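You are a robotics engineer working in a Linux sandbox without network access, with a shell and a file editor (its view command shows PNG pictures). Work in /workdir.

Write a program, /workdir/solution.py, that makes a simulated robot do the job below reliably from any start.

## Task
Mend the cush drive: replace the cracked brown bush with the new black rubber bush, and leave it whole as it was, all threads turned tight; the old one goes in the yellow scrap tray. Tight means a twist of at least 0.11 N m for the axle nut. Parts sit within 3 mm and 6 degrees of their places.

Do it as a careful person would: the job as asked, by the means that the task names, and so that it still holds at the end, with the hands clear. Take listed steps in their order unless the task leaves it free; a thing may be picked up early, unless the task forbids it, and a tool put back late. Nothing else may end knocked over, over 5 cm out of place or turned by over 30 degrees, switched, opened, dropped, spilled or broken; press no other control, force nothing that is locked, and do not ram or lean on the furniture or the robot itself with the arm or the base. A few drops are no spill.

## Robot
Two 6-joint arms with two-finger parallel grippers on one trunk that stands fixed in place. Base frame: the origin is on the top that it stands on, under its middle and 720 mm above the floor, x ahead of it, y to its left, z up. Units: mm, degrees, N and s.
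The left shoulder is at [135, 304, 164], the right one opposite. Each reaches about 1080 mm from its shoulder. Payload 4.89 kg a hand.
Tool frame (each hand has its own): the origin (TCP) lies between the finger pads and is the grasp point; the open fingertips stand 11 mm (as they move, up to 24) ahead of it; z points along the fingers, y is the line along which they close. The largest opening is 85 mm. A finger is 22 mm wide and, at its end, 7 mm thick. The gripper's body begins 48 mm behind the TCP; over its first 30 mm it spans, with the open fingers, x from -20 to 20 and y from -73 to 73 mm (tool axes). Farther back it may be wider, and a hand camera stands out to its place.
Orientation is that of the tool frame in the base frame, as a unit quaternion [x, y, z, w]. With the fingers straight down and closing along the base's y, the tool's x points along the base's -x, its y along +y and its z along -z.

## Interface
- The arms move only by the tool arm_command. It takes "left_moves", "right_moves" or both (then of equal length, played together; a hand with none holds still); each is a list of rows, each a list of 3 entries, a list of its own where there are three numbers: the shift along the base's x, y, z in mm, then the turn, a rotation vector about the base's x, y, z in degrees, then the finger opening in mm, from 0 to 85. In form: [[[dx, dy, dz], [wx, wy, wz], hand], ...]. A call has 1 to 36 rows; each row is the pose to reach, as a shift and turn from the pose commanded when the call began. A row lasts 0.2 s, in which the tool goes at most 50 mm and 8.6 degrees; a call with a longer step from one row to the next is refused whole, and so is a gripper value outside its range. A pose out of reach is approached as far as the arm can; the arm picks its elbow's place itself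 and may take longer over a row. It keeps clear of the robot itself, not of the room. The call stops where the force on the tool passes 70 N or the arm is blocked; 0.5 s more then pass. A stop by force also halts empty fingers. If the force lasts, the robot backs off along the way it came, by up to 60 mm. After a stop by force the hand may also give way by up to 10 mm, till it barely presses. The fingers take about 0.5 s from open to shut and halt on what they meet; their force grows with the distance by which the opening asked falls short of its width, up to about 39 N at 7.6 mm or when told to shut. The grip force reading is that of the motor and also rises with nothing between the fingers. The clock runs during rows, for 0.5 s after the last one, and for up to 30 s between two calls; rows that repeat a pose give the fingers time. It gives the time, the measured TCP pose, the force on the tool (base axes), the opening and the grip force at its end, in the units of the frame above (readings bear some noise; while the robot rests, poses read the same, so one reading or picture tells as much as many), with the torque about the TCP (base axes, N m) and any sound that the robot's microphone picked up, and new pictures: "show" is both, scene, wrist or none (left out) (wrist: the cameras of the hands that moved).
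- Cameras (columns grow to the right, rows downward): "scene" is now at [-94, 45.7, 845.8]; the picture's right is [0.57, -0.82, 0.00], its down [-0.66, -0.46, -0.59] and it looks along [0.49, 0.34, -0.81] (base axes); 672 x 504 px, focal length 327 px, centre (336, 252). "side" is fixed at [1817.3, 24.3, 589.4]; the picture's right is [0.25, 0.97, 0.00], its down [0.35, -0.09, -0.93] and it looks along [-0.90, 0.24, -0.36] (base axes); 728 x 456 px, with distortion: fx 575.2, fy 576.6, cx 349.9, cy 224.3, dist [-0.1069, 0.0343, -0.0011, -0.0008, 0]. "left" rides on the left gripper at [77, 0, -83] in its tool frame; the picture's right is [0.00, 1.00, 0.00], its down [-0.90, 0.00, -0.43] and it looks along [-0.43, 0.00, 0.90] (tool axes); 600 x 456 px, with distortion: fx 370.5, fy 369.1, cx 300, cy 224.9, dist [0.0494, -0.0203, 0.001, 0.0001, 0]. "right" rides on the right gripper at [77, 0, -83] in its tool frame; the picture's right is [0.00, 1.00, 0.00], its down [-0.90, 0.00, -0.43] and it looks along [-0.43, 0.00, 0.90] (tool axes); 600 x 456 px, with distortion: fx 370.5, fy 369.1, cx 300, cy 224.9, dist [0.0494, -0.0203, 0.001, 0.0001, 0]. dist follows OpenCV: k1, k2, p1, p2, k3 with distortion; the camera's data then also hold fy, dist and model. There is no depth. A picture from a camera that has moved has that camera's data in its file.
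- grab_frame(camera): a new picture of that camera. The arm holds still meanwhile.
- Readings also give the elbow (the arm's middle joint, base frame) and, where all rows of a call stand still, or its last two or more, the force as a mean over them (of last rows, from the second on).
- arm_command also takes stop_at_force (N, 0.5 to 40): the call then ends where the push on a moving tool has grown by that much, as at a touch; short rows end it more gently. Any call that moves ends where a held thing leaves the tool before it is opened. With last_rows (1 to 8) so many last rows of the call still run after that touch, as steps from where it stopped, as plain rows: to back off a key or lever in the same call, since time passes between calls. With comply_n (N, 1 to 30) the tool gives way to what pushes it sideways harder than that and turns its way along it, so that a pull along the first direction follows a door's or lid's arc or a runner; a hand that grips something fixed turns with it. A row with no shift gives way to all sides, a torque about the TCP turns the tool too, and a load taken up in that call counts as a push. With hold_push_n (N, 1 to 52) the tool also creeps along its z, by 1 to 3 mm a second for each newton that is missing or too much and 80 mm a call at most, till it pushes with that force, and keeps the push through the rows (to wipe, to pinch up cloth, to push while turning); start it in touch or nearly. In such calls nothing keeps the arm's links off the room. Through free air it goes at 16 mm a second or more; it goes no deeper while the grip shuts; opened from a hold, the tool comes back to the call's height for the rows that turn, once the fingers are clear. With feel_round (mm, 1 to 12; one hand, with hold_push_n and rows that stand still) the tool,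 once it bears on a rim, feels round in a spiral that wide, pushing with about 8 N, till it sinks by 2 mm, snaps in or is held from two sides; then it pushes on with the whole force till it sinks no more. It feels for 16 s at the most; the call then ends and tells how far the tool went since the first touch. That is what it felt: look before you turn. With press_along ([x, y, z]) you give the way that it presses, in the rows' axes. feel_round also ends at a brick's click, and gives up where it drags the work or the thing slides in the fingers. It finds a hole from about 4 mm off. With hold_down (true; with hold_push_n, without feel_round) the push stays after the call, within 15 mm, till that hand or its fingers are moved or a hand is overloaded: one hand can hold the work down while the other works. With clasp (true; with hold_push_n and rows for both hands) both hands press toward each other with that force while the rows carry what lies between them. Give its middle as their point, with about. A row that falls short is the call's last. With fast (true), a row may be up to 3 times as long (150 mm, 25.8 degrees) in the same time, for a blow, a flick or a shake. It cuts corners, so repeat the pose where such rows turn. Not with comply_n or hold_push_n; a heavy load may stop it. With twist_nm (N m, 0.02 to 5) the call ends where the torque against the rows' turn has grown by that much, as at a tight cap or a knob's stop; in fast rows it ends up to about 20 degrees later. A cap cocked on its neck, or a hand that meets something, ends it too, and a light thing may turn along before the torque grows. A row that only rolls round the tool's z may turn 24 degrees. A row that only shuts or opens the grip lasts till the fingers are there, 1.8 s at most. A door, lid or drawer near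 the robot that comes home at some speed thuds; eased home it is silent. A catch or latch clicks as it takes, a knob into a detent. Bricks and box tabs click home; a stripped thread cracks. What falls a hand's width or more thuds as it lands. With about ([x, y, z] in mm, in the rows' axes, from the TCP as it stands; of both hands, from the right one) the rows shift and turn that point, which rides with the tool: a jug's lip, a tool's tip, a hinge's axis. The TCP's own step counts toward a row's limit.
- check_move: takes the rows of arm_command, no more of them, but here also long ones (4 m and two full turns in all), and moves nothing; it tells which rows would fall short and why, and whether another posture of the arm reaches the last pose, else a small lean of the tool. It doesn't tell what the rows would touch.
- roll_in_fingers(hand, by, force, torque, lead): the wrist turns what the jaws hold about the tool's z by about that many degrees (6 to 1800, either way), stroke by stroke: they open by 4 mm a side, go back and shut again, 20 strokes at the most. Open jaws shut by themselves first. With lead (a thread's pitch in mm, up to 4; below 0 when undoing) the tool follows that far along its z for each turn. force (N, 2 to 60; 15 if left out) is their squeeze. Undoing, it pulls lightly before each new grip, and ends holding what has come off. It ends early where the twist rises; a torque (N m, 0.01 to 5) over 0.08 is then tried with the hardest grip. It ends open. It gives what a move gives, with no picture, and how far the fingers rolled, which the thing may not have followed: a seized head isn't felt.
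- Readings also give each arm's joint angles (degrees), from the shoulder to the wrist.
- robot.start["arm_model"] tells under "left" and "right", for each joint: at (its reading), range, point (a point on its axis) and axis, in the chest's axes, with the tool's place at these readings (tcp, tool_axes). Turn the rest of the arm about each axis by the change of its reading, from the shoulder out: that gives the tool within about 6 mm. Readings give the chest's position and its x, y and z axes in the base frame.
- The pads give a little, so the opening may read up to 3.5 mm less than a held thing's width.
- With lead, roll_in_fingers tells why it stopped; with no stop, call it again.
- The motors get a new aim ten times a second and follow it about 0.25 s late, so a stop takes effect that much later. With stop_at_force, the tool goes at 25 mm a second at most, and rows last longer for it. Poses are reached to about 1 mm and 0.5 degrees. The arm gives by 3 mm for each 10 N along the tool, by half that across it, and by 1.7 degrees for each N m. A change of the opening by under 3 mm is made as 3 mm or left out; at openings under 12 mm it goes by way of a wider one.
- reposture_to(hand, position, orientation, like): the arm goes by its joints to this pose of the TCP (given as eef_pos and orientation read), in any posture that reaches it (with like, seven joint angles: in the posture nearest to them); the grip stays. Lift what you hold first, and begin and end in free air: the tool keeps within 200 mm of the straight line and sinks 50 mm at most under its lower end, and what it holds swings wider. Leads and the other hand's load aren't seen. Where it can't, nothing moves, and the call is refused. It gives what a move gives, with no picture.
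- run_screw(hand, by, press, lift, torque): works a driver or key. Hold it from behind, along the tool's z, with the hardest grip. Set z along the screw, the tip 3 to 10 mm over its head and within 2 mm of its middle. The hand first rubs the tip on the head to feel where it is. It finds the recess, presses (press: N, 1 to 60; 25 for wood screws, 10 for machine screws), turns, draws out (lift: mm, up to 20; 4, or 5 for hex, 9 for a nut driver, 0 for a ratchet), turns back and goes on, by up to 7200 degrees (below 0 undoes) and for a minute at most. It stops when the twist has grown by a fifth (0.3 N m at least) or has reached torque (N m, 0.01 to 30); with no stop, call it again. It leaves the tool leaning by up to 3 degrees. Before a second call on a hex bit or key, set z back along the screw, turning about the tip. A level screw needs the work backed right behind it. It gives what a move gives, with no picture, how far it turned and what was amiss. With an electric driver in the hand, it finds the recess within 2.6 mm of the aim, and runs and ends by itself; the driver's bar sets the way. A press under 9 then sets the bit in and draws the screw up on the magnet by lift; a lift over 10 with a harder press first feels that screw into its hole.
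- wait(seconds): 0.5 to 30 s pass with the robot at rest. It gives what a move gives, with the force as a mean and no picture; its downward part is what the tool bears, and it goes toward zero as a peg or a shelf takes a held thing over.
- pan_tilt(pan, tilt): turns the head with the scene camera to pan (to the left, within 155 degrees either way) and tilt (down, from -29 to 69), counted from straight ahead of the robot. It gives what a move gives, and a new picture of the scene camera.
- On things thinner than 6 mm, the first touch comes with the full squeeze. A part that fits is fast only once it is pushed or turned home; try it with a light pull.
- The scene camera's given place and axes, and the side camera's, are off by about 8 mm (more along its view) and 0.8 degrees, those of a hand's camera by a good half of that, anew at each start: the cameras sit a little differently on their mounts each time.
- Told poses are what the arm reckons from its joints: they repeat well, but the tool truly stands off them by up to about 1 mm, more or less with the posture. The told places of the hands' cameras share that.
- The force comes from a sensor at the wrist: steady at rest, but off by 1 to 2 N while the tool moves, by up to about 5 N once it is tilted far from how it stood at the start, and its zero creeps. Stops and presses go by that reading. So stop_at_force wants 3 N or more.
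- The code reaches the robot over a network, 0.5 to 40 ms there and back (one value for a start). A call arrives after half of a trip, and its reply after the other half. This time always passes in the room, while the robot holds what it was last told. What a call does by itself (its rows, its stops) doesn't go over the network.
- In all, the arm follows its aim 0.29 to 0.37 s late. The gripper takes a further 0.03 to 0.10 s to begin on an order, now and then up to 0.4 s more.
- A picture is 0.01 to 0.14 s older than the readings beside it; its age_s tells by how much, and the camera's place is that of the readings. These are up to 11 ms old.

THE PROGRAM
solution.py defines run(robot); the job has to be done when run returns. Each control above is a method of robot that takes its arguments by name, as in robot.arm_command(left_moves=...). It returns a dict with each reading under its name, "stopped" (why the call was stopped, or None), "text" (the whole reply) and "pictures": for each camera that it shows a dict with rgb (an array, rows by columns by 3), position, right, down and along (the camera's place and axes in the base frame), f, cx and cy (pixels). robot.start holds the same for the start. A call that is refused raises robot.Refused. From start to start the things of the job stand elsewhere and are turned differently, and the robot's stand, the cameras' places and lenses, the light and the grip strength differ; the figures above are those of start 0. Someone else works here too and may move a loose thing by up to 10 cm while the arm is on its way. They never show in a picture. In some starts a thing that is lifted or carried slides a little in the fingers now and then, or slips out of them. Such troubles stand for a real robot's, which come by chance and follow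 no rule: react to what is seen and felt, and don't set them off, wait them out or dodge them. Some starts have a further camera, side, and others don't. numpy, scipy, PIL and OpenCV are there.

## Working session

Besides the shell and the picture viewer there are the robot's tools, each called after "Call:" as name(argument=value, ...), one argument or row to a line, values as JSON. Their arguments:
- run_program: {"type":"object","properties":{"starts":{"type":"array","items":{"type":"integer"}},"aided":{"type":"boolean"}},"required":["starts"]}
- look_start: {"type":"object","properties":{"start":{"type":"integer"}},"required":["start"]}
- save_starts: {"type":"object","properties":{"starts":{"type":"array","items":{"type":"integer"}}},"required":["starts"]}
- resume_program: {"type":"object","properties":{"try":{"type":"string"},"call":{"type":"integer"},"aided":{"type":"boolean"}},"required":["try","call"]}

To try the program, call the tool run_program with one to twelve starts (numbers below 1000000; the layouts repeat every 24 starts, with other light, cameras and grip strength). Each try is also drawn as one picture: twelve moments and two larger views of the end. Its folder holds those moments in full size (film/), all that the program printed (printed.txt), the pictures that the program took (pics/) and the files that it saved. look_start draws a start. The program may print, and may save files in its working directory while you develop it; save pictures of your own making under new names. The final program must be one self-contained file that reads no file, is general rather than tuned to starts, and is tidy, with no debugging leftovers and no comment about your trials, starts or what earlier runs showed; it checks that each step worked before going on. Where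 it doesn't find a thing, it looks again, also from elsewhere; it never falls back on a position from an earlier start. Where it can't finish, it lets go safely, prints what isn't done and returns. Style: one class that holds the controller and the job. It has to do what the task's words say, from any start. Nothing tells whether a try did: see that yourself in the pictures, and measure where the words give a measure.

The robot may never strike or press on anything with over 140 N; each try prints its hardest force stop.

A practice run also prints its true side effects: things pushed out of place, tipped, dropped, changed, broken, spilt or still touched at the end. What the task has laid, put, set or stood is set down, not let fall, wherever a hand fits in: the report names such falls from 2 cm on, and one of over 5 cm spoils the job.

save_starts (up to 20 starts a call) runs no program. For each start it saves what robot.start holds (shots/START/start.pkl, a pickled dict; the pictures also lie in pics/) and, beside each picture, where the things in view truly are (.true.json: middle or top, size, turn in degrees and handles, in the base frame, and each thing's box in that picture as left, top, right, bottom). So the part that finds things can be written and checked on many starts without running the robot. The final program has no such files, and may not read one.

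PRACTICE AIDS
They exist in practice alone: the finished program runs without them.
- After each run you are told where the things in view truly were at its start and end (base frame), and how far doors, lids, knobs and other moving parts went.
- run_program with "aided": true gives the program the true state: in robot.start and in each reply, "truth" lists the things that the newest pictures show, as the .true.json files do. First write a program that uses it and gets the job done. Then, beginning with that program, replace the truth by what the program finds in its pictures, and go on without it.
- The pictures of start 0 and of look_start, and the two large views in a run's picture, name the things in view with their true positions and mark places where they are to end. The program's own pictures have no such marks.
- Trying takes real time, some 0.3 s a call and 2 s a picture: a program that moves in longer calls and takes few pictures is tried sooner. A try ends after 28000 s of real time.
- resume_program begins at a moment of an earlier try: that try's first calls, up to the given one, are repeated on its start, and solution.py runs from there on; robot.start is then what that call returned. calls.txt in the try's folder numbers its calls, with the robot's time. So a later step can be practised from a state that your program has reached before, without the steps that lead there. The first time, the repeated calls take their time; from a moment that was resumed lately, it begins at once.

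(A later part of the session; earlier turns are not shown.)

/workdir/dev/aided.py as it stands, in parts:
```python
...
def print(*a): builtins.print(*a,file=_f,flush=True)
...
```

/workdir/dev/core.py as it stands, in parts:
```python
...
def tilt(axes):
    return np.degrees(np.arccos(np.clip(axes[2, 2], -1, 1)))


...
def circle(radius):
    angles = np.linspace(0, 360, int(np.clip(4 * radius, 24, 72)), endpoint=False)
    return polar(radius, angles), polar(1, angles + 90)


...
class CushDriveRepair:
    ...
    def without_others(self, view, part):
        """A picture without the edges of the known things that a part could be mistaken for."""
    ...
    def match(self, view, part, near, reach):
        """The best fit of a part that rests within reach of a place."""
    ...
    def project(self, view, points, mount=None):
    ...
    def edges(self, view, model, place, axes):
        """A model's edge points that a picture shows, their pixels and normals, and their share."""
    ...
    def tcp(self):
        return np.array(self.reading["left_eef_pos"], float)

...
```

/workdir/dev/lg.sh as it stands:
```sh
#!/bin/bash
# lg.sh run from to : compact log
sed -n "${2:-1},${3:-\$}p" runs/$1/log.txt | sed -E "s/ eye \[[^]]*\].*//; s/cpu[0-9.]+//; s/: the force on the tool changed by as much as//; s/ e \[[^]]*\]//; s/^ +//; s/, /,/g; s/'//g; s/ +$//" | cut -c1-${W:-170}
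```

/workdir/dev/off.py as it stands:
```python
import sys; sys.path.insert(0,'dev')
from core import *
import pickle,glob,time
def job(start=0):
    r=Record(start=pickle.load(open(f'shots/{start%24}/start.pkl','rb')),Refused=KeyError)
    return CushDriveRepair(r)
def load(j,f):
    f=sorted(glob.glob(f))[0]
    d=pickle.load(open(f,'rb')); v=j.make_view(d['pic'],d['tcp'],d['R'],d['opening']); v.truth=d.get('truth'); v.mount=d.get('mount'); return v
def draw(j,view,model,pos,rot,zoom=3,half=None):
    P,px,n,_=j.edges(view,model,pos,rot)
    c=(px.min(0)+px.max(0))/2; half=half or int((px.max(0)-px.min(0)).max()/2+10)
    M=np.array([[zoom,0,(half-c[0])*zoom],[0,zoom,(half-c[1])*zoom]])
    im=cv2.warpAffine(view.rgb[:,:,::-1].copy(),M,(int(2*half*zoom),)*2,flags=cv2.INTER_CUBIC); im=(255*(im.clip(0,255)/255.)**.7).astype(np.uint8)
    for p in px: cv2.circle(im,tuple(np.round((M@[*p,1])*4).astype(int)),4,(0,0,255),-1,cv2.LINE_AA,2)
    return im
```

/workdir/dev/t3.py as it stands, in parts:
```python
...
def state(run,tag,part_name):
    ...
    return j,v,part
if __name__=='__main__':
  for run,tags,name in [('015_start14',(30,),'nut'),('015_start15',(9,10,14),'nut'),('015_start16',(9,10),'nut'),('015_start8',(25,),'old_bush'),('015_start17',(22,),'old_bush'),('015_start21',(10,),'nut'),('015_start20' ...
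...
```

Call:
run_program(
  starts=[24,25,26,27,28,29,30,31,32,33,34,35],
  aided=true,
)

```text
start 24: the program ran to its end; ended at 62 s after 30 calls; force stops 0; side effects: none; picture: runs/016_start24/film.png
truly, at the start (base frame, mm): sprocket carrier middle [700.0, 375.0, 59.0], turned 0.0 degrees; wheel spacer middle [700.0, 375.0, 83.0], turned 0.0 degrees; thick axle washer middle [700.0, 375.0, 93.0], turned 0.0 degrees; black rubber bush middle [728.0, 403.0, 44.0], turned 0.0 degrees; black rubber bush middle [795.0, 260.0, 12.0], turned 150.0 degrees; axle nut middle [700.0, 375.0, 102.0], turned 0.0 degrees; cracked brown bush middle [728.0, 347.0, 44.0], turned 0.0 degrees; scrap top [920.0, 375.0, 4.0], turned 0.0 degrees; leaflet middle [789.0, 635.0, 133.0], turned 12.0 degrees
truly, at the end (base frame, mm): sprocket carrier middle [700.0, 375.0, 59.0], turned 0.0 degrees; wheel spacer middle [700.0, 375.0, 83.0], turned 0.0 degrees; thick axle washer middle [700.0, 375.0, 93.0], turned 0.0 degrees; black rubber bush middle [728.0, 403.0, 44.0], turned 0.0 degrees; black rubber bush middle [795.0, 260.0, 12.0], turned 150.0 degrees; axle nut middle [700.0, 375.0, 102.0], turned 0.0 degrees; cracked brown bush middle [728.0, 347.0, 44.0], turned 0.0 degrees; scrap top [920.0, 375.0, 4.0], turned 0.0 degrees; leaflet middle [789.0, 635.0, 133.0], turned 12.0 degrees
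Stopped: the new bush isn't found. Not done: find the drive, the tray and the new bush; take off the axle nut; take off the washer; take off the spacer; take off the sprocket carrier; put the cracked bush in the tray; fit the new bush; fit the sprocket carrier; fit the spacer; fit the washer; fit the axle nut.

start 25: the program ran to its end; ended at 67 s after 33 calls; force stops 0; side effects: none; picture: runs/016_start25/film.png
truly, at the start (base frame, mm): sprocket carrier middle [700.0, 375.0, 59.0], turned 0.0 degrees; wheel spacer middle [700.0, 375.0, 83.0], turned 0.0 degrees; thick axle washer middle [700.0, 375.0, 93.0], turned 0.0 degrees; black rubber bush middle [735.0, 251.0, 12.0], turned -64.0 degrees; axle nut middle [700.0, 375.0, 102.0], turned 0.0 degrees; cracked brown bush middle [728.0, 347.0, 44.0], turned 0.0 degrees; scrap top [920.0, 375.0, 4.0], turned 0.0 degrees
truly, at the end (base frame, mm): sprocket carrier middle [700.0, 375.0, 59.0], turned 0.0 degrees; wheel spacer middle [700.0, 375.0, 83.0], turned 0.0 degrees; thick axle washer middle [700.0, 375.0, 93.0], turned 0.0 degrees; black rubber bush middle [735.0, 251.0, 12.0], turned -64.0 degrees; axle nut middle [700.0, 375.0, 102.0], turned 0.0 degrees; cracked brown bush middle [728.0, 347.0, 44.0], turned 0.0 degrees; scrap top [920.0, 375.0, 4.0], turned 0.0 degrees; leaflet middle [750.0, 671.0, 133.0], turned 13.0 degrees
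Stopped: the new bush isn't found. Not done: find the drive, the tray and the new bush; take off the axle nut; take off the washer; take off the spacer; take off the sprocket carrier; put the cracked bush in the tray; fit the new bush; fit the sprocket carrier; fit the spacer; fit the washer; fit the axle nut.

start 26: the program ran to its end; ended at 65 s after 29 calls; force stops 0; side effects: none; picture: runs/016_start26/film.png
truly, at the start (base frame, mm): sprocket carrier middle [700.0, 375.0, 59.0], turned 0.0 degrees; wheel spacer middle [700.0, 375.0, 83.0], turned 0.0 degrees; thick axle washer middle [700.0, 375.0, 93.0], turned 0.0 degrees; black rubber bush middle [556.0, 406.0, 12.0], turned 130.0 degrees; axle nut middle [700.0, 375.0, 102.0], turned 0.0 degrees; cracked brown bush middle [728.0, 347.0, 44.0], turned 0.0 degrees; scrap top [920.0, 375.0, 4.0], turned 0.0 degrees; leaflet middle [693.0, 691.0, 133.0], turned 3.0 degrees
truly, at the end (base frame, mm): sprocket carrier middle [700.0, 375.0, 59.0], turned 0.0 degrees; wheel spacer middle [700.0, 375.0, 83.0], turned 0.0 degrees; thick axle washer middle [700.0, 375.0, 93.0], turned 0.0 degrees; black rubber bush middle [556.0, 406.0, 12.0], turned 130.0 degrees; axle nut middle [700.0, 375.0, 102.0], turned 0.0 degrees; cracked brown bush middle [728.0, 347.0, 44.0], turned 0.0 degrees; scrap top [920.0, 375.0, 4.0], turned 0.0 degrees; leaflet middle [693.0, 691.0, 133.0], turned 3.0 degrees
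Stopped: the new bush isn't found. Not done: find the drive, the tray and the new bush; take off the axle nut; take off the washer; take off the spacer; take off the sprocket carrier; put the cracked bush in the tray; fit the new bush; fit the sprocket carrier; fit the spacer; fit the washer; fit the axle nut.

start 27: the program ran to its end; ended at 54 s after 26 calls; force stops 0; side effects: none; picture: runs/016_start27/film.png
truly, at the start (base frame, mm): sprocket carrier middle [700.0, 375.0, 59.0], turned 0.0 degrees; wheel spacer middle [700.0, 375.0, 83.0], turned 0.0 degrees; thick axle washer middle [700.0, 375.0, 93.0], turned 0.0 degrees; black rubber bush middle [428.0, 442.0, 12.0], turned 89.0 degrees; axle nut middle [700.0, 375.0, 102.0], turned 0.0 degrees; cracked brown bush middle [728.0, 347.0, 44.0], turned 0.0 degrees; scrap top [920.0, 375.0, 4.0], turned 0.0 degrees; leaflet middle [619.0, 618.0, 133.0], turned 6.0 degrees
truly, at the end (base frame, mm): sprocket carrier middle [700.0, 375.0, 59.0], turned 0.0 degrees; wheel spacer middle [700.0, 375.0, 83.0], turned 0.0 degrees; thick axle washer middle [700.0, 375.0, 93.0], turned 0.0 degrees; black rubber bush middle [428.0, 442.0, 12.0], turned 89.0 degrees; axle nut middle [700.0, 375.0, 102.0], turned 0.0 degrees; cracked brown bush middle [728.0, 347.0, 44.0], turned 0.0 degrees; scrap top [920.0, 375.0, 4.0], turned 0.0 degrees; leaflet middle [619.0, 618.0, 133.0], turned 6.0 degrees
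Stopped: the new bush isn't found. Not done: find the drive, the tray and the new bush; take off the axle nut; take off the washer; take off the spacer; take off the sprocket carrier; put the cracked bush in the tray; fit the new bush; fit the sprocket carrier; fit the spacer; fit the washer; fit the axle nut.

start 28: the program ran to its end; ended at 63 s after 29 calls; force stops 0; side effects: none; picture: runs/016_start28/film.png
truly, at the start (base frame, mm): sprocket carrier middle [700.0, 425.0, 59.0], turned 0.0 degrees; wheel spacer middle [700.0, 425.0, 83.0], turned 0.0 degrees; thick axle washer middle [700.0, 425.0, 93.0], turned 0.0 degrees; black rubber bush middle [672.0, 397.0, 44.0], turned 0.0 degrees; black rubber bush middle [585.0, 341.0, 12.0], turned -88.0 degrees; axle nut middle [700.0, 425.0, 102.0], turned 0.0 degrees; scrap top [920.0, 425.0, 4.0], turned 0.0 degrees; leaflet middle [572.0, 753.0, 133.0], turned 5.0 degrees
truly, at the end (base frame, mm): sprocket carrier middle [700.0, 425.0, 59.0], turned 0.0 degrees; wheel spacer middle [700.0, 425.0, 83.0], turned 0.0 degrees; thick axle washer middle [700.0, 425.0, 93.0], turned 0.0 degrees; black rubber bush middle [672.0, 397.0, 44.0], turned 0.0 degrees; black rubber bush middle [585.0, 341.0, 12.0], turned -88.0 degrees; axle nut middle [700.0, 425.0, 102.0], turned 0.0 degrees; scrap top [920.0, 425.0, 4.0], turned 0.0 degrees
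Stopped: the new bush isn't found. Not done: find the drive, the tray and the new bush; take off the axle nut; take off the washer; take off the spacer; take off the sprocket carrier; put the cracked bush in the tray; fit the new bush; fit the sprocket carrier; fit the spacer; fit the washer; fit the axle nut.

start 29: the program ran to its end; ended at 52 s after 26 calls; force stops 0; side effects: none; picture: runs/016_start29/film.png
truly, at the start (base frame, mm): sprocket carrier middle [700.0, 375.0, 59.0], turned 0.0 degrees; wheel spacer middle [700.0, 375.0, 83.0], turned 0.0 degrees; thick axle washer middle [700.0, 375.0, 93.0], turned 0.0 degrees; black rubber bush middle [728.0, 403.0, 44.0], turned 0.0 degrees; black rubber bush middle [520.0, 324.0, 12.0], turned 134.0 degrees; axle nut middle [700.0, 375.0, 102.0], turned 0.0 degrees; cracked brown bush middle [728.0, 347.0, 44.0], turned 0.0 degrees; scrap top [920.0, 375.0, 4.0], turned 0.0 degrees
truly, at the end (base frame, mm): sprocket carrier middle [700.0, 375.0, 59.0], turned 0.0 degrees; wheel spacer middle [700.0, 375.0, 83.0], turned 0.0 degrees; thick axle washer middle [700.0, 375.0, 93.0], turned 0.0 degrees; black rubber bush middle [728.0, 403.0, 44.0], turned 0.0 degrees; black rubber bush middle [520.0, 324.0, 12.0], turned 134.0 degrees; axle nut middle [700.0, 375.0, 102.0], turned 0.0 degrees; cracked brown bush middle [728.0, 347.0, 44.0], turned 0.0 degrees; scrap top [920.0, 375.0, 4.0], turned 0.0 degrees
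Stopped: the new bush isn't found. Not done: find the drive, the tray and the new bush; take off the axle nut; take off the washer; take off the spacer; take off the sprocket carrier; put the cracked bush in the tray; fit the new bush; fit the sprocket carrier; fit the spacer; fit the washer; fit the axle nut.

start 30: the program ran to its end; ended at 452 s after 245 calls; force stops 0; side effects: none; picture: runs/016_start30/film.png
truly, at the start (base frame, mm): sprocket carrier middle [700.0, 375.0, 59.0], turned 0.0 degrees; wheel spacer middle [700.0, 375.0, 83.0], turned 0.0 degrees; thick axle washer middle [700.0, 375.0, 93.0], turned 0.0 degrees; black rubber bush middle [672.0, 347.0, 44.0], turned 0.0 degrees; black rubber bush middle [707.0, 260.0, 12.0], turned -71.0 degrees; axle nut middle [700.0, 375.0, 102.0], turned 0.0 degrees; scrap top [920.0, 375.0, 4.0], turned 0.0 degrees
truly, at the end (base frame, mm): sprocket carrier middle [700.0, 375.0, 59.0], turned 0.0 degrees; wheel spacer middle [701.0, 375.0, 83.0], turned -11.0 degrees; thick axle washer middle [700.0, 375.0, 93.0], turned 0.0 degrees; black rubber bush middle [672.0, 347.0, 44.0], turned 0.0 degrees; black rubber bush middle [728.0, 347.0, 44.0], turned -56.0 degrees; axle nut middle [700.0, 375.0, 102.0], turned -102.0 degrees; cracked brown bush middle [923.0, 377.0, 16.0], turned 45.0 degrees; scrap top [920.0, 375.0, 4.0], turned 0.0 degrees; leaflet middle [754.0, 658.0, 133.0], turned -6.0 degrees; yellow scrap tray middle [920.0, 375.0, 15.0], turned 0.0 degrees
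The cush drive is mended and the axle nut is tight.

start 31: the program ran to its end; ended at 53 s after 26 calls; force stops 0; side effects: none; picture: runs/016_start31/film.png
truly, at the start (base frame, mm): sprocket carrier middle [700.0, 375.0, 59.0], turned 0.0 degrees; wheel spacer middle [700.0, 375.0, 83.0], turned 0.0 degrees; thick axle washer middle [700.0, 375.0, 93.0], turned 0.0 degrees; black rubber bush middle [435.0, 372.0, 12.0], turned -116.0 degrees; axle nut middle [700.0, 375.0, 102.0], turned 0.0 degrees; cracked brown bush middle [728.0, 347.0, 44.0], turned 0.0 degrees; scrap top [920.0, 375.0, 4.0], turned 0.0 degrees; leaflet middle [741.0, 645.0, 133.0], turned -5.0 degrees
truly, at the end (base frame, mm): sprocket carrier middle [700.0, 375.0, 59.0], turned 0.0 degrees; wheel spacer middle [700.0, 375.0, 83.0], turned 0.0 degrees; thick axle washer middle [700.0, 375.0, 93.0], turned 0.0 degrees; black rubber bush middle [435.0, 372.0, 12.0], turned -116.0 degrees; axle nut middle [700.0, 375.0, 102.0], turned 0.0 degrees; cracked brown bush middle [728.0, 347.0, 44.0], turned 0.0 degrees; scrap top [920.0, 375.0, 4.0], turned 0.0 degrees; leaflet middle [741.0, 645.0, 133.0], turned -5.0 degrees
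Stopped: the new bush isn't found. Not done: find the drive, the tray and the new bush; take off the axle nut; take off the washer; take off the spacer; take off the sprocket carrier; put the cracked bush in the tray; fit the new bush; fit the sprocket carrier; fit the spacer; fit the washer; fit the axle nut.

start 32: the program ran to its end; ended at 723 s after 304 calls; force stops 0; side effects: none; picture: runs/016_start32/film.png
truly, at the start (base frame, mm): sprocket carrier middle [700.0, 375.0, 59.0], turned 0.0 degrees; wheel spacer middle [700.0, 375.0, 83.0], turned 0.0 degrees; thick axle washer middle [700.0, 375.0, 93.0], turned 0.0 degrees; black rubber bush middle [728.0, 403.0, 44.0], turned 0.0 degrees; black rubber bush middle [498.0, 267.0, 12.0], turned 7.0 degrees; axle nut middle [700.0, 375.0, 102.0], turned 0.0 degrees; cracked brown bush middle [728.0, 347.0, 44.0], turned 0.0 degrees; scrap top [920.0, 375.0, 4.0], turned 0.0 degrees; leaflet middle [701.0, 586.0, 133.0], turned -1.0 degrees
truly, at the end (base frame, mm): sprocket carrier middle [700.0, 375.0, 59.0], turned 0.0 degrees; wheel spacer middle [700.0, 375.0, 83.0], turned 0.0 degrees; thick axle washer middle [700.0, 375.0, 93.0], turned 0.0 degrees; black rubber bush middle [728.0, 403.0, 44.0], turned 0.0 degrees; black rubber bush middle [728.0, 347.0, 44.0], turned -38.0 degrees; axle nut middle [530.0, 477.0, 10.0], turned 94.0 degrees; cracked brown bush middle [925.0, 375.0, 16.0], turned 45.0 degrees; scrap top [920.0, 375.0, 4.0], turned 0.0 degrees; leaflet middle [701.0, 586.0, 133.0], turned -1.0 degrees; yellow scrap tray middle [920.0, 375.0, 15.0], turned 0.0 degrees
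Stopped: the axle nut isn't found. Not done: fit the axle nut.

start 33: the program ran to its end; ended at 443 s after 254 calls; force stops 0; side effects: none; picture: runs/016_start33/film.png
truly, at the start (base frame, mm): sprocket carrier middle [700.0, 375.0, 59.0], turned 0.0 degrees; wheel spacer middle [700.0, 375.0, 83.0], turned 0.0 degrees; thick axle washer middle [700.0, 375.0, 93.0], turned 0.0 degrees; black rubber bush middle [624.0, 281.0, 12.0], turned -120.0 degrees; axle nut middle [700.0, 375.0, 102.0], turned 0.0 degrees; cracked brown bush middle [728.0, 347.0, 44.0], turned 0.0 degrees; scrap top [920.0, 375.0, 4.0], turned 0.0 degrees; leaflet middle [761.0, 660.0, 133.0], turned 12.0 degrees
truly, at the end (base frame, mm): sprocket carrier middle [700.0, 375.0, 59.0], turned 0.0 degrees; wheel spacer middle [700.0, 375.0, 83.0], turned 0.0 degrees; thick axle washer middle [700.0, 375.0, 93.0], turned 0.0 degrees; black rubber bush middle [728.0, 347.0, 44.0], turned -180.0 degrees; axle nut middle [700.0, 375.0, 102.0], turned -102.0 degrees; cracked brown bush middle [924.0, 374.0, 16.0], turned 45.0 degrees; scrap top [920.0, 375.0, 4.0], turned 0.0 degrees; leaflet middle [761.0, 660.0, 133.0], turned 12.0 degrees; yellow scrap tray middle [920.0, 375.0, 15.0], turned 0.0 degrees
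The cush drive is mended and the axle nut is tight.

start 34: the program ran to its end; ended at 55 s after 26 calls; force stops 0; side effects: none; picture: runs/016_start34/film.png
truly, at the start (base frame, mm): sprocket carrier middle [700.0, 375.0, 59.0], turned 0.0 degrees; wheel spacer middle [700.0, 375.0, 83.0], turned 0.0 degrees; thick axle washer middle [700.0, 375.0, 93.0], turned 0.0 degrees; black rubber bush middle [481.0, 336.0, 12.0], turned -45.0 degrees; axle nut middle [700.0, 375.0, 102.0], turned 0.0 degrees; scrap top [920.0, 375.0, 4.0], turned 0.0 degrees
truly, at the end (base frame, mm): sprocket carrier middle [700.0, 375.0, 59.0], turned 0.0 degrees; wheel spacer middle [700.0, 375.0, 83.0], turned 0.0 degrees; thick axle washer middle [700.0, 375.0, 93.0], turned 0.0 degrees; black rubber bush middle [481.0, 336.0, 12.0], turned -45.0 degrees; axle nut middle [700.0, 375.0, 102.0], turned 0.0 degrees; scrap top [920.0, 375.0, 4.0], turned 0.0 degrees; leaflet middle [678.0, 663.0, 133.0], turned 7.0 degrees
Stopped: the new bush isn't found. Not done: find the drive, the tray and the new bush; take off the axle nut; take off the washer; take off the spacer; take off the sprocket carrier; put the cracked bush in the tray; fit the new bush; fit the sprocket carrier; fit the spacer; fit the washer; fit the axle nut.

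start 35: the program ran to its end; ended at 33 s after 19 calls; force stops 0; side effects: none; picture: runs/016_start35/film.png
truly, at the start (base frame, mm): sprocket carrier middle [700.0, 375.0, 59.0], turned 0.0 degrees; wheel spacer middle [700.0, 375.0, 83.0], turned 0.0 degrees; thick axle washer middle [700.0, 375.0, 93.0], turned 0.0 degrees; black rubber bush middle [672.0, 347.0, 44.0], turned 0.0 degrees; black rubber bush middle [513.0, 382.0, 12.0], turned 97.0 degrees; axle nut middle [700.0, 375.0, 102.0], turned 0.0 degrees; scrap top [920.0, 375.0, 4.0], turned 0.0 degrees
truly, at the end (base frame, mm): sprocket carrier middle [700.0, 375.0, 59.0], turned 0.0 degrees; wheel spacer middle [700.0, 375.0, 83.0], turned 0.0 degrees; thick axle washer middle [700.0, 375.0, 93.0], turned 0.0 degrees; black rubber bush middle [672.0, 347.0, 44.0], turned 0.0 degrees; black rubber bush middle [513.0, 382.0, 12.0], turned 97.0 degrees; axle nut middle [700.0, 375.0, 102.0], turned 0.0 degrees; scrap top [920.0, 375.0, 4.0], turned 0.0 degrees; leaflet middle [804.0, 626.0, 133.0], turned -13.0 degrees; yellow scrap tray middle [920.0, 375.0, 15.0], turned 0.0 degrees
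Stopped: row 1 steps farther than a row can; nothing moved. Not done: find the drive, the tray and the new bush; take off the axle nut; take off the washer; take off the spacer; take off the sprocket carrier; put the cracked bush in the tray; fit the new bush; fit the sprocket carrier; fit the spacer; fit the washer; fit the axle nut.
in play
    self.reading = self.robot.arm_command(left_moves=rows, **options)
                   ~~~~~~~~~~~~~~~~~~~~~~^^^^^^^^^^^^^^^^^^^^^^^^^^^^
    return self._answer()
           ~~~~~~~~~~~~^^
Refused: row 1 steps farther than a row can; nothing moved
```

```bash
cd /workdir; dev/lg.sh 016_start24 1 100; echo; dev/lg.sh 016_start35 1 100
```

```text
survey ()
. 2.8 [504.8,578.5,400.5] y0.0 F [0.2,-0.1,-0.4] Tz 0.0 o 85.1
. 4.8 [429.7,380.2,399.8] y0.0 F [0.5,0.6,-0.1] Tz 0.0 o 85.1
PIC v01
. 7.3 [719.9,379.6,400.3] y0.0 F [-0.2,0.0,-0.1] Tz -0.01 o 85.1
PIC v02
sprockets ((v01,v02),0)
-> sprockets ([703.9,375.6,65.7])
calibrate ([703.9,375.6,65.7],(v01,v02))
. 8.9 [703.7,375.5,300.3] y0.0 F [0.6,0.0,0.3] Tz 0.01 o 85.1
PIC v03
. 16.1 [699.7,376.2,185.0] y120.0 F [0.5,-0.1,0.5] Tz 0.0 o 85.1
PIC v04
. 20.2 [699.5,376.1,184.9] y0.0 F [0.3,0.3,0.4] Tz 0.02 o 85.1
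PIC v05
. 24.3 [699.4,376.6,185.1] y-120.0 F [0.6,-0.3,-0.2] Tz 0.01 o 85.1
PIC v06
-> calibrate True ([700.2,375.4,0.0],-0.11)[ 1.58 -0.78  7.27 -0.3   0.31  0.51]
locate_tray ((v01,v02))
-> locate_tray None ([924.7,374.2,0.0],0.00)
locate (new bush,(v01,v02,v04,v05,v06))
candidates (v01,new bush)
-> candidates ([728.3,277.7,77.7])
see_loose (new bush,[728.3,277.7,77.7])
. 33.5 [728.6,277.7,144.8] y106.0 F [0.1,0.2,0.7] Tz 0.01 o 85.1
PIC v07
match (v07,new bush,[728.3,277.7,77.7],15)
-> match (0.00,None,None)
-> see_loose False
candidates (v02,new bush)
-> candidates ([771.4,279.3,77.7])
see_loose (new bush,[771.4,279.3,77.7])
. 35.7 [771.3,279.2,145.2] y126.5 F [-0.3,-0.1,0.1] Tz 0.01 o 85.1
PIC v08
match (v08,new bush,[771.4,279.3,77.7],15)
-> match (0.00,None,None)
-> see_loose False
candidates (v04,new bush)
-> candidates ()
candidates (v05,new bush)
-> candidates ()
candidates (v06,new bush)
-> candidates ()
. 39.9 [770.7,279.3,399.9] y126.5 F [0.5,0.2,-0.1] Tz 0.0 o 85.1
. 44.1 [430.2,379.7,399.8] y0.0 F [0.6,-0.1,0.0] Tz 0.0 o 85.1
PIC v09
candidates (v09,new bush)
-> candidates ([728.5,279.3,77.7])
. 47.8 [719.9,380.3,400.0] y0.0 F [-0.1,0.1,0.1] Tz 0.01 o 85.1
PIC v10
candidates (v10,new bush)
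-> candidates ([772.2,279.7,77.7])
. 53.8 [799.8,379.7,400.6] y160.0 F [-0.5,0.0,-0.2] Tz 0.01 o 85.1
PIC v11
candidates (v11,new bush)
-> candidates ()
. 56.9 [559.7,329.8,399.6] y160.0 F [0.3,0.5,0.4] Tz 0.01 o 85.1
PIC v12
candidates (v12,new bush)
-> candidates ()
. 60.4 [620.2,380.1,400.3] y80.0 F [0.3,-0.3,-0.1] Tz 0.01 o 85.1
PIC v13
candidates (v13,new bush)
-> candidates ()
. 62.0 [620.2,380.0,400.4] y80.0 F [0.0,-0.1,-0.1] Tz 0.0 o 85.1

survey ()
. 2.8 [410.5,608.2,400.1] y-0.1 F [1.0,0.4,0.5] Tz -0.02 o 85.3
. 4.9 [429.8,380.3,400.5] y0.0 F [0.2,0.1,0.2] Tz 0.0 o 85.3
PIC v01
. 7.5 [719.5,380.0,400.0] y0.0 F [0.0,0.0,0.3] Tz 0.01 o 85.3
PIC v02
sprockets ((v01,v02),0)
-> sprockets ([703.5,372.0,65.7])
calibrate ([703.5,372.0,65.7],(v01,v02))
. 9.2 [703.4,372.3,300.3] y0.0 F [1.1,-0.2,0.0] Tz -0.01 o 85.3
PIC v03
. 16.2 [698.6,375.6,184.8] y120.0 F [0.5,-0.2,0.4] Tz 0.0 o 85.3
PIC v04
. 20.4 [699.1,376.4,185.2] y0.0 F [0.4,0.3,0.3] Tz 0.0 o 85.3
PIC v05
. 24.6 [699.1,376.2,184.8] y-120.0 F [-0.3,0.2,0.2] Tz 0.0 o 85.3
PIC v06
-> calibrate True ([700.3,375.4,0.0],-0.06)[-1.17  3.8  -8.78  0.24 -0.03 -0.19]
locate_tray ((v01,v02))
-> locate_tray None ([924.8,375.8,0.0],0.00)
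locate (new bush,(v01,v02,v04,v05,v06))
candidates (v01,new bush)
-> candidates ([1078.5,546.7,12.0])
see_loose (new bush,[1078.5,546.7,12.0])
. 28.3 [698.8,376.1,300.3] y-120.0 F [0.1,0.0,-0.7] Tz 0.0 o 85.3
. 30.8 [895.3,464.8,298.9] y0.0 F [0.5,0.8,-0.5] Tz 0.0 o 85.3
PIC v07
match (v07,new bush,[1078.5,546.7,12.0],15)
-> match (0.00,None,None)
-> see_loose False
candidates (v02,new bush)
-> candidates ()
candidates (v04,new bush)
-> candidates ()
candidates (v05,new bush)
-> candidates ()
candidates (v06,new bush)
-> candidates ()
Traceback (most recent call last):
File "solution.py",line 1200,in run
try: Debug(robot).run()
~~~~~~~~~~~~~~~~^^
File "solution.py",line 157,in run
self.withdraw()
~~~~~~~~~~~~~^^
File "solution.py",line 224,in withdraw
self.move([*self.aim[:2],max(self.aim[2],SURVEY - 100)])
~~~~~~~~~^^^^^^^^^^^^^^^^^^^^^^^^^^^^^^^^^^^^^^^^^^^^^^^^^
File "solution.py",line 1127,in move
return self.play(poses,**options)
~~~~~~~~~^^^^^^^^^^^^^^^^^^
File "solution.py",line 1172,in play
ok = super().play(poses,**k); l = s.reading
File "solution.py",line 1137,in play
self.reading = self.robot.arm_command(left_moves=rows,**options)
~~~~~~~~~~~~~~~~~~~~~~^^^^^^^^^^^^^^^^^^^^^^^^^^^^
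return self._answer()
~~~~~~~~~~~~^^
Refused: row 1 steps farther than a row can; nothing moved
```

```bash
cd /workdir; grep -n "def candidates" -A22 dev/core_v1.py; python3 - <<'E'
import pickle,numpy as np
s=pickle.load(open('shots/0/start.pkl','rb'))
m=s['arm_model']['left']
print(m if not isinstance(m,dict) else {k:v for k,v in m.items()})
E
grep -n "fit (axle nut)" runs/016_start32/log.txt; wc -l runs/016_start32/log.txt
```

```text
700:    def candidates(self, view, part):
701-        """The likeliest places of a part in a picture."""
702-        if part is self.carrier:
703-            return [place for place in self.sprockets([view], 25) if apart(place, self.hub) > 100]
704-        found = []
705-        for cell in self.table.grid[::14, ::14].reshape(-1, 3):
706-            if self.beyond_table(cell) < 25 or self.support(cell) > 0:
707-                pixel = self.project(view, cell + [0, 0, self.support(cell)])
708-                if self.in_sight(view, pixel):
709-                    merit, place, _ = self.match(view, part, cell, 24)
710-                    if merit > 0.4:
711-                        found.append((merit, place))
712-        return self.distinct(found, 15)[:3]
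713-
714-    def stances(self, part):
715-        """The ways a part can rest: its axes, and the height of its middle."""
716-        base = heading(part.axes[:, 0]) if part is self.carrier else 0
717-        return [(turn(z=base + yaw), part.height / 2) for yaw in part.turns]
718-
719-    def match(self, view, part, near, reach):
720-        """The best fit of a part that rests within reach of a place."""
721-        best = (0.0, None, None)
722-        around = near[:2] + np.vstack([[0, 0], polar(reach, np.arange(0, 360, 45))])
{'at': [-32.7, -26.61, 0.01, 109.68, 83.12, 90.0, -32.77], 'range': [[-170.0, 170.0], [-95.0, 112.0], [0.0, 0.0], [2.0, 164.0], [-66.0, 273.0], [-170.0, 170.0], [-175.0, 175.0]], 'point': [[60.0, 420.0, 0.0], [134.6, 303.9, 0.0], [134.6, 303.9, 0.0], [-96.4, 311.3, 380.0], [231.0, 521.5, 427.3], [299.6, 414.6, 427.3], [383.9, 468.7, 327.4]], 'axis': [[0.0, 0.0, -1.0], [-0.5402, 0.8415, 0.0], [0.0, 0.0, 0.0], [-0.5402, 0.8415, 0.0], [0.5402, -0.8415, 0.0], [0.8415, 0.5402, 0.0008], [-0.0007, -0.0005, 1.0]], 'slides': [False, False, False, False, False, False, False], 'tcp': [384.0, 468.7, 185.3], 'tool_axes': [[-1.0, 0.0012, -0.0007], [0.0012, 1.0, 0.0005], [0.0007, 0.0005, -1.0]]}
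397:fit (axle nut)
608 runs/016_start32/log.txt
```

```bash
cd /workdir; sed -n 397,608p runs/016_start32/log.txt | grep -v "^ *\. " | sed -E "s/ eye \[[^]]*\]//; s/^ +//; s/, /,/g; s/'//g" | cut -c1-190 | head -110; dev/lg.sh 016_start32 397 420
```

```text
fit (axle nut)
locate (axle nut)
see_loose (axle nut,[387.7,362.5,6.0])
PIC v36 (nut,[388.0,363.0,6.0],90.0,0) (bush,[925.0,375.0,16.0],45.0,0)
match (v36,axle nut,[387.7,362.5,6.0],15)
-> match (0.83,[387.6,362.4,6.0],yaw30.1 tilt0)  cpu0.2
-> see_loose True ([387.6,362.4,6.0],yaw30.1 tilt0,False) cpu0.2
-> locate None ([387.6,362.4,6.0],yaw30.1 tilt0,False) cpu0.2
pick (axle nut)
-> pick True  cpu0.0
insert (axle nut)
lay_aside (axle nut)
-> insert False  cpu0.1
locate (axle nut)
see_fitted (axle nut)
PIC v37 (nut,[530.0,477.0,10.0],94.0,110) (bush,[925.0,375.0,16.0],45.0,0) (tray,[920.0,375.0,15.0],0.0,0)
-> see_fitted False ([647.4,372.9,98.1],yaw-167.6 tilt1,False) cpu0.2
see_loose (axle nut,[647.4,372.9,98.1])
PIC v38 (nut,[530.0,477.0,10.0],94.0,110) (bush,[925.0,375.0,16.0],45.0,0) (tray,[920.0,375.0,15.0],0.0,0)
match (v38,axle nut,[647.4,372.9,98.1],15)
-> match (0.00,None,None)  cpu0.1
-> see_loose False ([647.4,372.9,98.1],yaw-167.6 tilt1,False) cpu0.2
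PIC v39 (nut,[530.0,477.0,10.0],94.0,110) (bush,[925.0,375.0,16.0],45.0,0) (tray,[920.0,375.0,15.0],0.0,0)
candidates (v39,axle nut)
-> candidates ([664.6,301.5,19.9],[980.4,375.0,14.8],[982.3,334.3,17.3])  cpu19.9
see_loose (axle nut,[664.6,301.5,19.9])
PIC v40 (nut,[530.0,477.0,10.0],94.0,110) (bush,[925.0,375.0,16.0],45.0,0) (tray,[920.0,375.0,15.0],0.0,0)
match (v40,axle nut,[664.6,301.5,19.9],15)
-> match (0.17,[673.8,312.7,19.9],yaw-117.3 tilt108)  cpu0.5
-> see_loose False ([647.4,372.9,98.1],yaw-167.6 tilt1,False) cpu0.6
see_loose (axle nut,[980.4,375.0,14.8])
PIC v41 (nut,[530.0,477.0,10.0],94.0,110) (bush,[925.0,375.0,16.0],45.0,0) (tray,[920.0,375.0,15.0],0.0,0)
match (v41,axle nut,[980.4,375.0,14.8],15)
-> match (0.29,[986.7,375.2,13.3],yaw-179.4 tilt116)  cpu0.4
-> see_loose False ([647.4,372.9,98.1],yaw-167.6 tilt1,False) cpu0.4
see_loose (axle nut,[982.3,334.3,17.3])
PIC v42 (nut,[530.0,477.0,10.0],94.0,110) (bush,[925.0,375.0,16.0],45.0,0) (tray,[920.0,375.0,15.0],0.0,0)
match (v42,axle nut,[982.3,334.3,17.3],15)
-> match (0.20,[983.1,332.9,6.0],yaw104.3 tilt167)  cpu0.3
-> see_loose False ([647.4,372.9,98.1],yaw-167.6 tilt1,False) cpu0.4
PIC v43 (nut,[530.0,477.0,10.0],94.0,110) (bush,[925.0,375.0,16.0],45.0,0) (tray,[920.0,375.0,15.0],0.0,0)
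candidates (v43,axle nut)
-> candidates ([533.1,474.9,13.3],[639.2,473.2,13.3],[592.8,436.5,79.0])  cpu16.7
see_loose (axle nut,[533.1,474.9,13.3])
PIC v44 (nut,[530.0,477.0,10.0],94.0,110) (bush,[925.0,375.0,16.0],45.0,0) (tray,[920.0,375.0,15.0],0.0,0)
match (v44,axle nut,[533.1,474.9,13.3],15)
-> match (0.44,[525.6,478.4,6.0],yaw128.8 tilt175)  cpu0.2
PIC v45 (nut,[530.0,477.0,10.0],94.0,110) (bush,[925.0,375.0,16.0],45.0,0) (tray,[920.0,375.0,15.0],0.0,0)
match_both ((v44,v45),axle nut,[525.6,478.4,6.0])
-> match_both (0.40,[526.5,478.7,3.7],yaw104.1 tilt173)  cpu0.4
-> see_loose False ([647.4,372.9,98.1],yaw-167.6 tilt1,False) cpu0.7
see_loose (axle nut,[639.2,473.2,13.3])
PIC v46 (nut,[530.0,477.0,10.0],94.0,110) (bush,[925.0,375.0,16.0],45.0,0) (tray,[920.0,375.0,15.0],0.0,0)
match (v46,axle nut,[639.2,473.2,13.3],15)
-> match (0.00,None,None)  cpu0.1
-> see_loose False ([647.4,372.9,98.1],yaw-167.6 tilt1,False) cpu0.2
see_loose (axle nut,[592.8,436.5,79.0])
PIC v47 (nut,[530.0,477.0,10.0],94.0,110) (bush,[925.0,375.0,16.0],45.0,0) (tray,[920.0,375.0,15.0],0.0,0)
match (v47,axle nut,[592.8,436.5,79.0],15)
-> match (0.00,None,None)  cpu0.2
-> see_loose False ([647.4,372.9,98.1],yaw-167.6 tilt1,False) cpu0.2
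PIC v48 (nut,[530.0,477.0,10.0],94.0,110) (bush,[925.0,375.0,16.0],45.0,0) (tray,[920.0,375.0,15.0],0.0,0)
candidates (v48,axle nut)
-> candidates ([629.3,309.0,19.9],[533.9,477.3,6.0],[624.1,388.4,19.9])  cpu19.0
see_loose (axle nut,[629.3,309.0,19.9])
PIC v49 (nut,[530.0,477.0,10.0],94.0,110) (bush,[925.0,375.0,16.0],45.0,0) (tray,[920.0,375.0,15.0],0.0,0)
match (v49,axle nut,[629.3,309.0,19.9],15)
-> match (0.22,[623.5,301.8,19.9],yaw93.7 tilt103)  cpu0.4
-> see_loose False ([647.4,372.9,98.1],yaw-167.6 tilt1,False) cpu0.5
see_loose (axle nut,[624.1,388.4,19.9])
PIC v50 (nut,[530.0,477.0,10.0],94.0,110) (bush,[925.0,375.0,16.0],45.0,0) (tray,[920.0,375.0,15.0],0.0,0)
match (v50,axle nut,[624.1,388.4,19.9],15)
-> match (0.24,[635.5,388.9,19.9],yaw167.2 tilt114)  cpu0.5
-> see_loose False ([647.4,372.9,98.1],yaw-167.6 tilt1,False) cpu0.6
PIC v51 (nut,[530.0,477.0,10.0],94.0,110) (bush,[925.0,375.0,16.0],45.0,0)
candidates (v51,axle nut)
-> candidates ([886.2,341.2,14.8],[689.4,498.7,13.3],[549.5,690.0,13.3])  cpu28.7
see_loose (axle nut,[886.2,341.2,14.8])
PIC v52 (nut,[530.0,477.0,10.0],94.0,110) (bush,[925.0,375.0,16.0],45.0,0) (tray,[920.0,375.0,15.0],0.0,0)
match (v52,axle nut,[886.2,341.2,14.8],15)
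-> match (0.26,[870.7,335.9,10.0],yaw43.3 tilt168)  cpu0.3
-> see_loose False ([647.4,372.9,98.1],yaw-167.6 tilt1,False) cpu0.3
see_loose (axle nut,[689.4,498.7,13.3])
PIC v53 (nut,[530.0,477.0,10.0],94.0,110) (bush,[925.0,375.0,16.0],45.0,0) (tray,[920.0,375.0,15.0],0.0,0)
match (v53,axle nut,[689.4,498.7,13.3],15)
-> match (0.35,[692.0,499.9,13.3],yaw88.2 tilt106)  cpu0.2
PIC v54 (nut,[530.0,477.0,10.0],94.0,110) (bush,[925.0,375.0,16.0],45.0,0) (tray,[920.0,375.0,15.0],0.0,0)
match_both ((v53,v54),axle nut,[692.0,499.9,13.3])
-> match_both (0.26,[692.3,500.0,20.0],yaw92.1 tilt112)  cpu0.4
-> see_loose False ([647.4,372.9,98.1],yaw-167.6 tilt1,False) cpu0.7
see_loose (axle nut,[549.5,690.0,13.3])
PIC v55 (nut,[530.0,477.0,10.0],94.0,110) (bush,[925.0,375.0,16.0],45.0,0)
match (v55,axle nut,[549.5,690.0,13.3],15)
-> match (0.00,None,None)  cpu0.1
-> see_loose False ([647.4,372.9,98.1],yaw-167.6 tilt1,False) cpu0.2
PIC v56 (nut,[530.0,477.0,10.0],94.0,110) (bush,[925.0,375.0,16.0],45.0,0) (tray,[920.0,375.0,15.0],0.0,0)
candidates (v56,axle nut)
-> candidates ([622.8,372.1,19.9],[853.6,491.9,13.3])  cpu17.8
see_loose (axle nut,[622.8,372.1,19.9])
PIC v57 (nut,[530.0,477.0,10.0],94.0,110) (bush,[925.0,375.0,16.0],45.0,0) (tray,[920.0,375.0,15.0],0.0,0)
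match (v57,axle nut,[622.8,372.1,19.9],15)
-> match (0.20,[636.6,366.9,13.3],yaw-174.3 tilt113)  cpu0.4
-> see_loose False ([647.4,372.9,98.1],yaw-167.6 tilt1,False) cpu0.5
see_loose (axle nut,[853.6,491.9,13.3])
PIC v58 (nut,[530.0,477.0,10.0],94.0,110) (bush,[925.0,375.0,16.0],45.0,0) (tray,[920.0,375.0,15.0],0.0,0)
match (v58,axle nut,[853.6,491.9,13.3],15)
-> match (0.21,[845.4,504.4,10.8],yaw12.8 tilt23)  cpu0.1
-> see_loose False ([647.4,372.9,98.1],yaw-167.6 tilt1,False) cpu0.1
PIC v59 (nut,[530.0,477.0,10.0],94.0,110) (bush,[925.0,375.0,16.0],45.0,0) (tray,[920.0,375.0,15.0],0.0,0)
candidates (v59,axle nut)
fit (axle nut)
locate (axle nut)
see_loose (axle nut,[387.7,362.5,6.0])
. 382.8 [387.7,362.4,145.4] y0.0 F [0.5,-0.5,0.3] Tz 0.0 o 85.1
PIC v36
match (v36,axle nut,[387.7,362.5,6.0],15)
-> match (0.83,[387.6,362.4,6.0],yaw30.1 tilt0)
-> see_loose True ([387.6,362.4,6.0],yaw30.1 tilt0,False)
-> locate None ([387.6,362.4,6.0],yaw30.1 tilt0,False)
pick (axle nut)
. 384.6 [387.9,362.2,63.9] y0.1 F [0.6,-0.4,0.1] Tz 0.01 o 31.4
. 386.9 [387.8,362.3,28.5] y0.1 F [1.4,-0.1,-0.1] Tz 0.01 o 31.4 {stop_at_force: 8}
. 388.0 [387.8,362.2,28.5] y0.1 F [1.3,-0.5,-0.1] Tz 0.01 o 16.6
-> pick True
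insert (axle nut)
. 389.7 [387.6,361.7,76.3] y0.1 F [0.6,0.5,-0.8] Tz 0.0 o 16.6
. 396.0 [699.9,374.8,147.7] y179.6 F [0.4,-0.6,-0.5] Tz -0.01 o 16.6
. 396.9 [700.0,374.9,147.3] y179.6 F [0.1,-0.5,-0.5] Tz -0.01 o 16.6
. 398.3 [699.9,374.7,136.6] y179.6 F [0.7,-0.6,0.8] Tz -0.01 o 16.6 {stop_at_force: 5} row 4  w
. 403.1 [699.5,374.8,136.5] y179.4 F [1.8,-1.2,0.9] Tz 0.0 o 16.6 {hold_push_n: 10,feel_round: 5} row 2 : it sank and bears again,or is held from two  [the left tool went
. 404.1 [699.6,374.8,136.5] y179.4 F [0.6,-0.8,0.6] Tz 0.0 o 16.6 {stop_at_force: 5} row 2  w
. 409.4 [700.2,374.8,136.3] y179.5 F [-1.0,-0.5,0.5] Tz 0.0 o 16.6 {hold_push_n: 10,feel_round: 5} row 2 : it sank and bears again,or is held from two  [the left tool wen
. 410.4 [699.9,374.7,136.2] y179.5 F [1.0,-0.3,1.4] Tz 0.01 o 16.6 {stop_at_force: 5} row 2  w
lay_aside (axle nut)
```

```bash
cd /workdir; W=260 dev/lg.sh 016_start32 411 432; for d in runs/01[346]_start*; do n=$(grep -n "insert (axle nut)" $d/log.txt | head -1 | cut -d: -f1); [ -n "$n" ] && echo "$d $(sed -n "$((n+1)),$((n+7))p" $d/log.txt | grep stop_at_force | head -1 | sed -E 's/ e \[[^]]*\]//; s/^ +//' | cut -c1-90)"; done; grep -n "def insert" -A28 dev/core_v1.py
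```

```text
insert (axle nut)
. 389.7 [387.6,361.7,76.3] y0.1 F [0.6,0.5,-0.8] Tz 0.0 o 16.6
. 396.0 [699.9,374.8,147.7] y179.6 F [0.4,-0.6,-0.5] Tz -0.01 o 16.6
. 396.9 [700.0,374.9,147.3] y179.6 F [0.1,-0.5,-0.5] Tz -0.01 o 16.6
. 398.3 [699.9,374.7,136.6] y179.6 F [0.7,-0.6,0.8] Tz -0.01 o 16.6 {stop_at_force: 5} row 4  w
. 403.1 [699.5,374.8,136.5] y179.4 F [1.8,-1.2,0.9] Tz 0.0 o 16.6 {hold_push_n: 10,feel_round: 5} row 2 : it sank and bears again,or is held from two  [the left tool went since the first touch: [-0.3,0.0,-0.1]]
. 404.1 [699.6,374.8,136.5] y179.4 F [0.6,-0.8,0.6] Tz 0.0 o 16.6 {stop_at_force: 5} row 2  w
. 409.4 [700.2,374.8,136.3] y179.5 F [-1.0,-0.5,0.5] Tz 0.0 o 16.6 {hold_push_n: 10,feel_round: 5} row 2 : it sank and bears again,or is held from two  [the left tool went since the first touch: [0.3,0.0,-0.2]]
. 410.4 [699.9,374.7,136.2] y179.5 F [1.0,-0.3,1.4] Tz 0.01 o 16.6 {stop_at_force: 5} row 2  w
lay_aside (axle nut)
. 411.5 [700.2,375.0,147.7] y179.5 F [0.2,0.5,-0.2] Tz -0.01 o 16.6
. 412.7 [646.9,372.8,120.6] y179.5 F [0.8,-0.5,0.4] Tz 0.01 o 6.4  row 3 : the held thing left the tool; the commanded p
. 413.6 [646.8,372.9,120.3] y179.5 F [0.6,-0.4,-0.4] Tz 0.02 o 31.4
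-> insert False
locate (axle nut)
see_fitted (axle nut)
. 414.9 [646.8,372.8,184.6] y179.5 F [0.6,0.0,-1.0] Tz -0.02 o 31.4
. 420.7 [700.0,375.1,184.5] y0.0 F [-0.3,-0.6,0.2] Tz 0.0 o 85.1
PIC v37
-> see_fitted False ([647.4,372.9,98.1],yaw-167.6 tilt1,False)
see_loose (axle nut,[647.4,372.9,98.1])
. 422.2 [647.2,372.2,175.8] y2.0 F [1.0,0.4,-0.2] Tz 0.02 o 85.1
runs/013_start1 . 370.5 [700.1, 374.9, 132.2] y165.0 F [-0.6, 0.9, 0.4] Tz 0.02 o 16.8 {'stop_at_force': 5
runs/013_start5 . 355.4 [699.8, 374.7, 132.8] y163.7 F [-0.1, -0.2, 0.7] Tz 0.01 o 16.8 {'stop_at_force': 
runs/014_start0 . 386.3 [699.7, 374.9, 132.5] y167.9 F [0.0, 0.2, 0.0] Tz -0.01 o 16.8 {'stop_at_force': 5
runs/014_start10 . 378.2 [700.0, 375.8, 132.0] y179.7 F [-0.1, 0.0, 1.0] Tz 0.02 o 16.7 {'stop_at_force': 5
runs/014_start11 . 341.2 [700.3, 374.8, 132.5] y162.6 F [-0.1, 0.2, 0.6] Tz 0.03 o 16.8 {'stop_at_force': 5
runs/014_start12 . 373.3 [699.9, 375.0, 132.3] y162.0 F [-0.5, -0.1, 0.2] Tz -0.01 o 16.8 {'stop_at_force':
runs/014_start13 . 355.7 [700.1, 374.9, 132.2] y160.5 F [-0.4, 0.8, 1.1] Tz 0.01 o 16.7 {'stop_at_force': 5
runs/014_start2 . 352.6 [700.0, 375.1, 132.5] y164.8 F [-0.7, -0.1, 1.6] Tz 0.02 o 16.8 {'stop_at_force': 
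runs/014_start3 . 343.2 [700.1, 373.7, 132.5] y161.9 F [0.1, -0.7, 0.3] Tz 0.02 o 16.9 {'stop_at_force': 5
runs/014_start4 . 349.6 [699.2, 424.8, 131.8] y169.2 F [-0.2, 0.6, 0.6] Tz 0.0 o 16.8 {'stop_at_force': 5}
runs/014_start6 . 355.8 [700.2, 375.5, 132.0] y163.0 F [-0.5, 0.1, 1.0] Tz 0.01 o 16.8 {'stop_at_force': 5
runs/014_start7 . 350.6 [700.2, 374.8, 132.6] y164.8 F [0.2, 0.5, 1.2] Tz 0.02 o 16.7 {'stop_at_force': 5}
runs/014_start9 . 379.0 [700.0, 375.9, 132.5] y167.3 F [0.5, 0.8, 1.0] Tz 0.01 o 16.8 {'stop_at_force': 5}
runs/016_start30 . 366.0 [699.9, 375.0, 132.8] y165.1 F [-1.0, 0.0, 0.2] Tz 0.01 o 17.2 {'stop_at_force': 5
runs/016_start32 . 398.3 [699.9, 374.7, 136.6] y179.6 F [0.7, -0.6, 0.8] Tz -0.01 o 16.6 {'stop_at_force': 
runs/016_start33 . 357.8 [699.9, 374.8, 132.4] y165.3 F [-0.1, 0.1, 0.4] Tz 0.01 o 16.7 {'stop_at_force': 5
357:    def insert(self, part):
358-        """Lowers the held part onto the axle or into its socket; lays it aside if it won't go."""
359-        seat = self.seat_of(part)
360-        yaw = self.roll_range()[1] if part is self.nut else self.seat_yaw(part)
361-        if not self.carry(part, seat, yaw):
362-            return False
363-        if part is self.carrier:
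364-            self.square_up(part)
365-        rise = part.height / 2 + part.offset[2]
366-        entry = (HUB_TOP if part.model is BUSH else AXLE_TOP) + rise
367-        bottom = seat[2] + part.offset[2] + (8 if part is self.nut else 0)
368-        over = (seat - self.tool_axes @ part.offset)[:2]
369-        self.move([*over, entry + 7], step=10)
370-        self.align(over)
371-        force = 8 if part is self.carrier else 5
372-        for felt in range(3):
373-            self.move([*self.aim[:2], bottom - 5], step=5, stop_at_force=force)
374-            if not self.still_held():
375-                return False
376-            if self.tcp[2] < bottom + 2.5 or felt == 2:
377-                break
378-            self.play([(self.aim, self.yaw, self.pitch)] * 2, hold_push_n=10, feel_round=5)
379-        if self.tcp[2] < entry - 2 and apart(self.tcp, over) < 7:
380-            return True
381-        self.lay_aside(part)
382-        return False
383-
384-    def square_up(self, carrier):
385-        """Measures how the carrier hangs in the fingers and turns its pins over the bushes."""
```

```bash
cd /workdir; cat dev/t4.py; grep -h "feel_round" runs/0*/log.txt | sed -E 's/.*\} //' | sed -E 's/[-0-9.]+/N/g' | sort | uniq -c; grep -h "sank" runs/016_start32/calls.txt | head -3
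```

```text
from t3 import *
ims=[]
for run,tags,name in [('015_start14',(29,30),'nut'),('015_start15',(9,10),'nut'),('015_start16',(9,),'nut'),('015_start21',(9,),'nut'),('015_start8',(24,25),'old_bush'),('015_start17',(21,22),'old_bush')]:
    for tag in tags:
        j,v,part=state(run,tag,name); w=j.without_others(v,part)
        m,p,a=j.match(w,part,part.place,6)
        print(run,tag,part.place,part.tt,'z%.0f'%v.tcp[2],round(m,2),None if p is None else (np.round(p,1),round(tilt(a))))
        c=j.project(v,part.place); half=30; z=4
        M=np.array([[z,0,(half-c[0])*z],[0,z,(half-c[1])*z]])
        im=cv2.warpAffine(v.rgb[:,:,::-1].copy(),M,(2*half*z,)*2,flags=cv2.INTER_CUBIC); im=(255*(im.clip(0,255)/255.)**.7).astype(np.uint8); im2=im.copy()
        if p is not None:
            for q in j.edges(v,part.model,p,a)[1]: cv2.circle(im2,tuple(np.round((M@[*q,1])*4).astype(int)),4,(0,0,255),-1,cv2.LINE_AA,2)
        ims.append(np.vstack([im,im2]))
cv2.imwrite('tmp/a.png',np.vstack([np.hstack(ims[:5]),np.hstack(ims[5:])]))
      1 row N : it sank and bears again, or is held from two  ['the left tool went since the first touch: [N, N, N]', 'heard: snap']
     19 row N : it sank and bears again, or is held from two  ['the left tool went since the first touch: [N, N, N]']
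```

```bash
cd /workdir; cat > dev/t6.py <<'E'
from t3 import *
def zoom(j,v,c,model=None,p=None,a=None,half=26,z=5):
    M=np.array([[z,0,(half-c[0])*z],[0,z,(half-c[1])*z]])
    im=cv2.warpAffine(v.rgb[:,:,::-1].copy(),M,(2*half*z,)*2,flags=cv2.INTER_CUBIC); im=(255*(im.clip(0,255)/255.)**.7).astype(np.uint8); im2=im.copy()
    if p is not None:
        for q in j.edges(v,model,p,a)[1]: cv2.circle(im2,tuple(np.round((M@[*q,1])*4).astype(int)),4,(0,0,255),-1,cv2.LINE_AA,2)
    return np.vstack([im,im2])
if __name__=='__main__':
  ims=[]
  for run,tags,name in [('016_start32',(44,45,43,48),'nut')]:
    for tag in tags:
        j,v,part=state(run,tag,name); w=j.without_others(v,part)
        m,p,a=j.match(w,part,part.place,6)
        print(run,tag,part.place,part.tt,'z%.0f'%v.tcp[2],round(m,2),None if p is None else (np.round(p,1),round(tilt(a))))
        ims.append(zoom(j,v,j.project(v,part.place),part.model,p,a))
  cv2.imwrite('tmp/a.png',np.hstack(ims))
E
python3 dev/t6.py; grep -n "feel\|sank" runs/016_start32/calls.txt | cut -c1-300 | head -3
```

```text
016_start32 44 [530. 477.  10.] 110 z186 0.43 (array([523.6, 478.8,   6. ]), 177)
016_start32 45 [530. 477.  10.] 110 z186 0.47 (array([529.1, 474.3,  13.3]), 106)
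016_start32 43 [530. 477.  10.] 110 z154 0.67 (array([534.9, 473. ,  13.3]), 110)
016_start32 48 [530. 477.  10.] 110 z250 0.48 (array([530.3, 477.9,  13.3]), 118)
```

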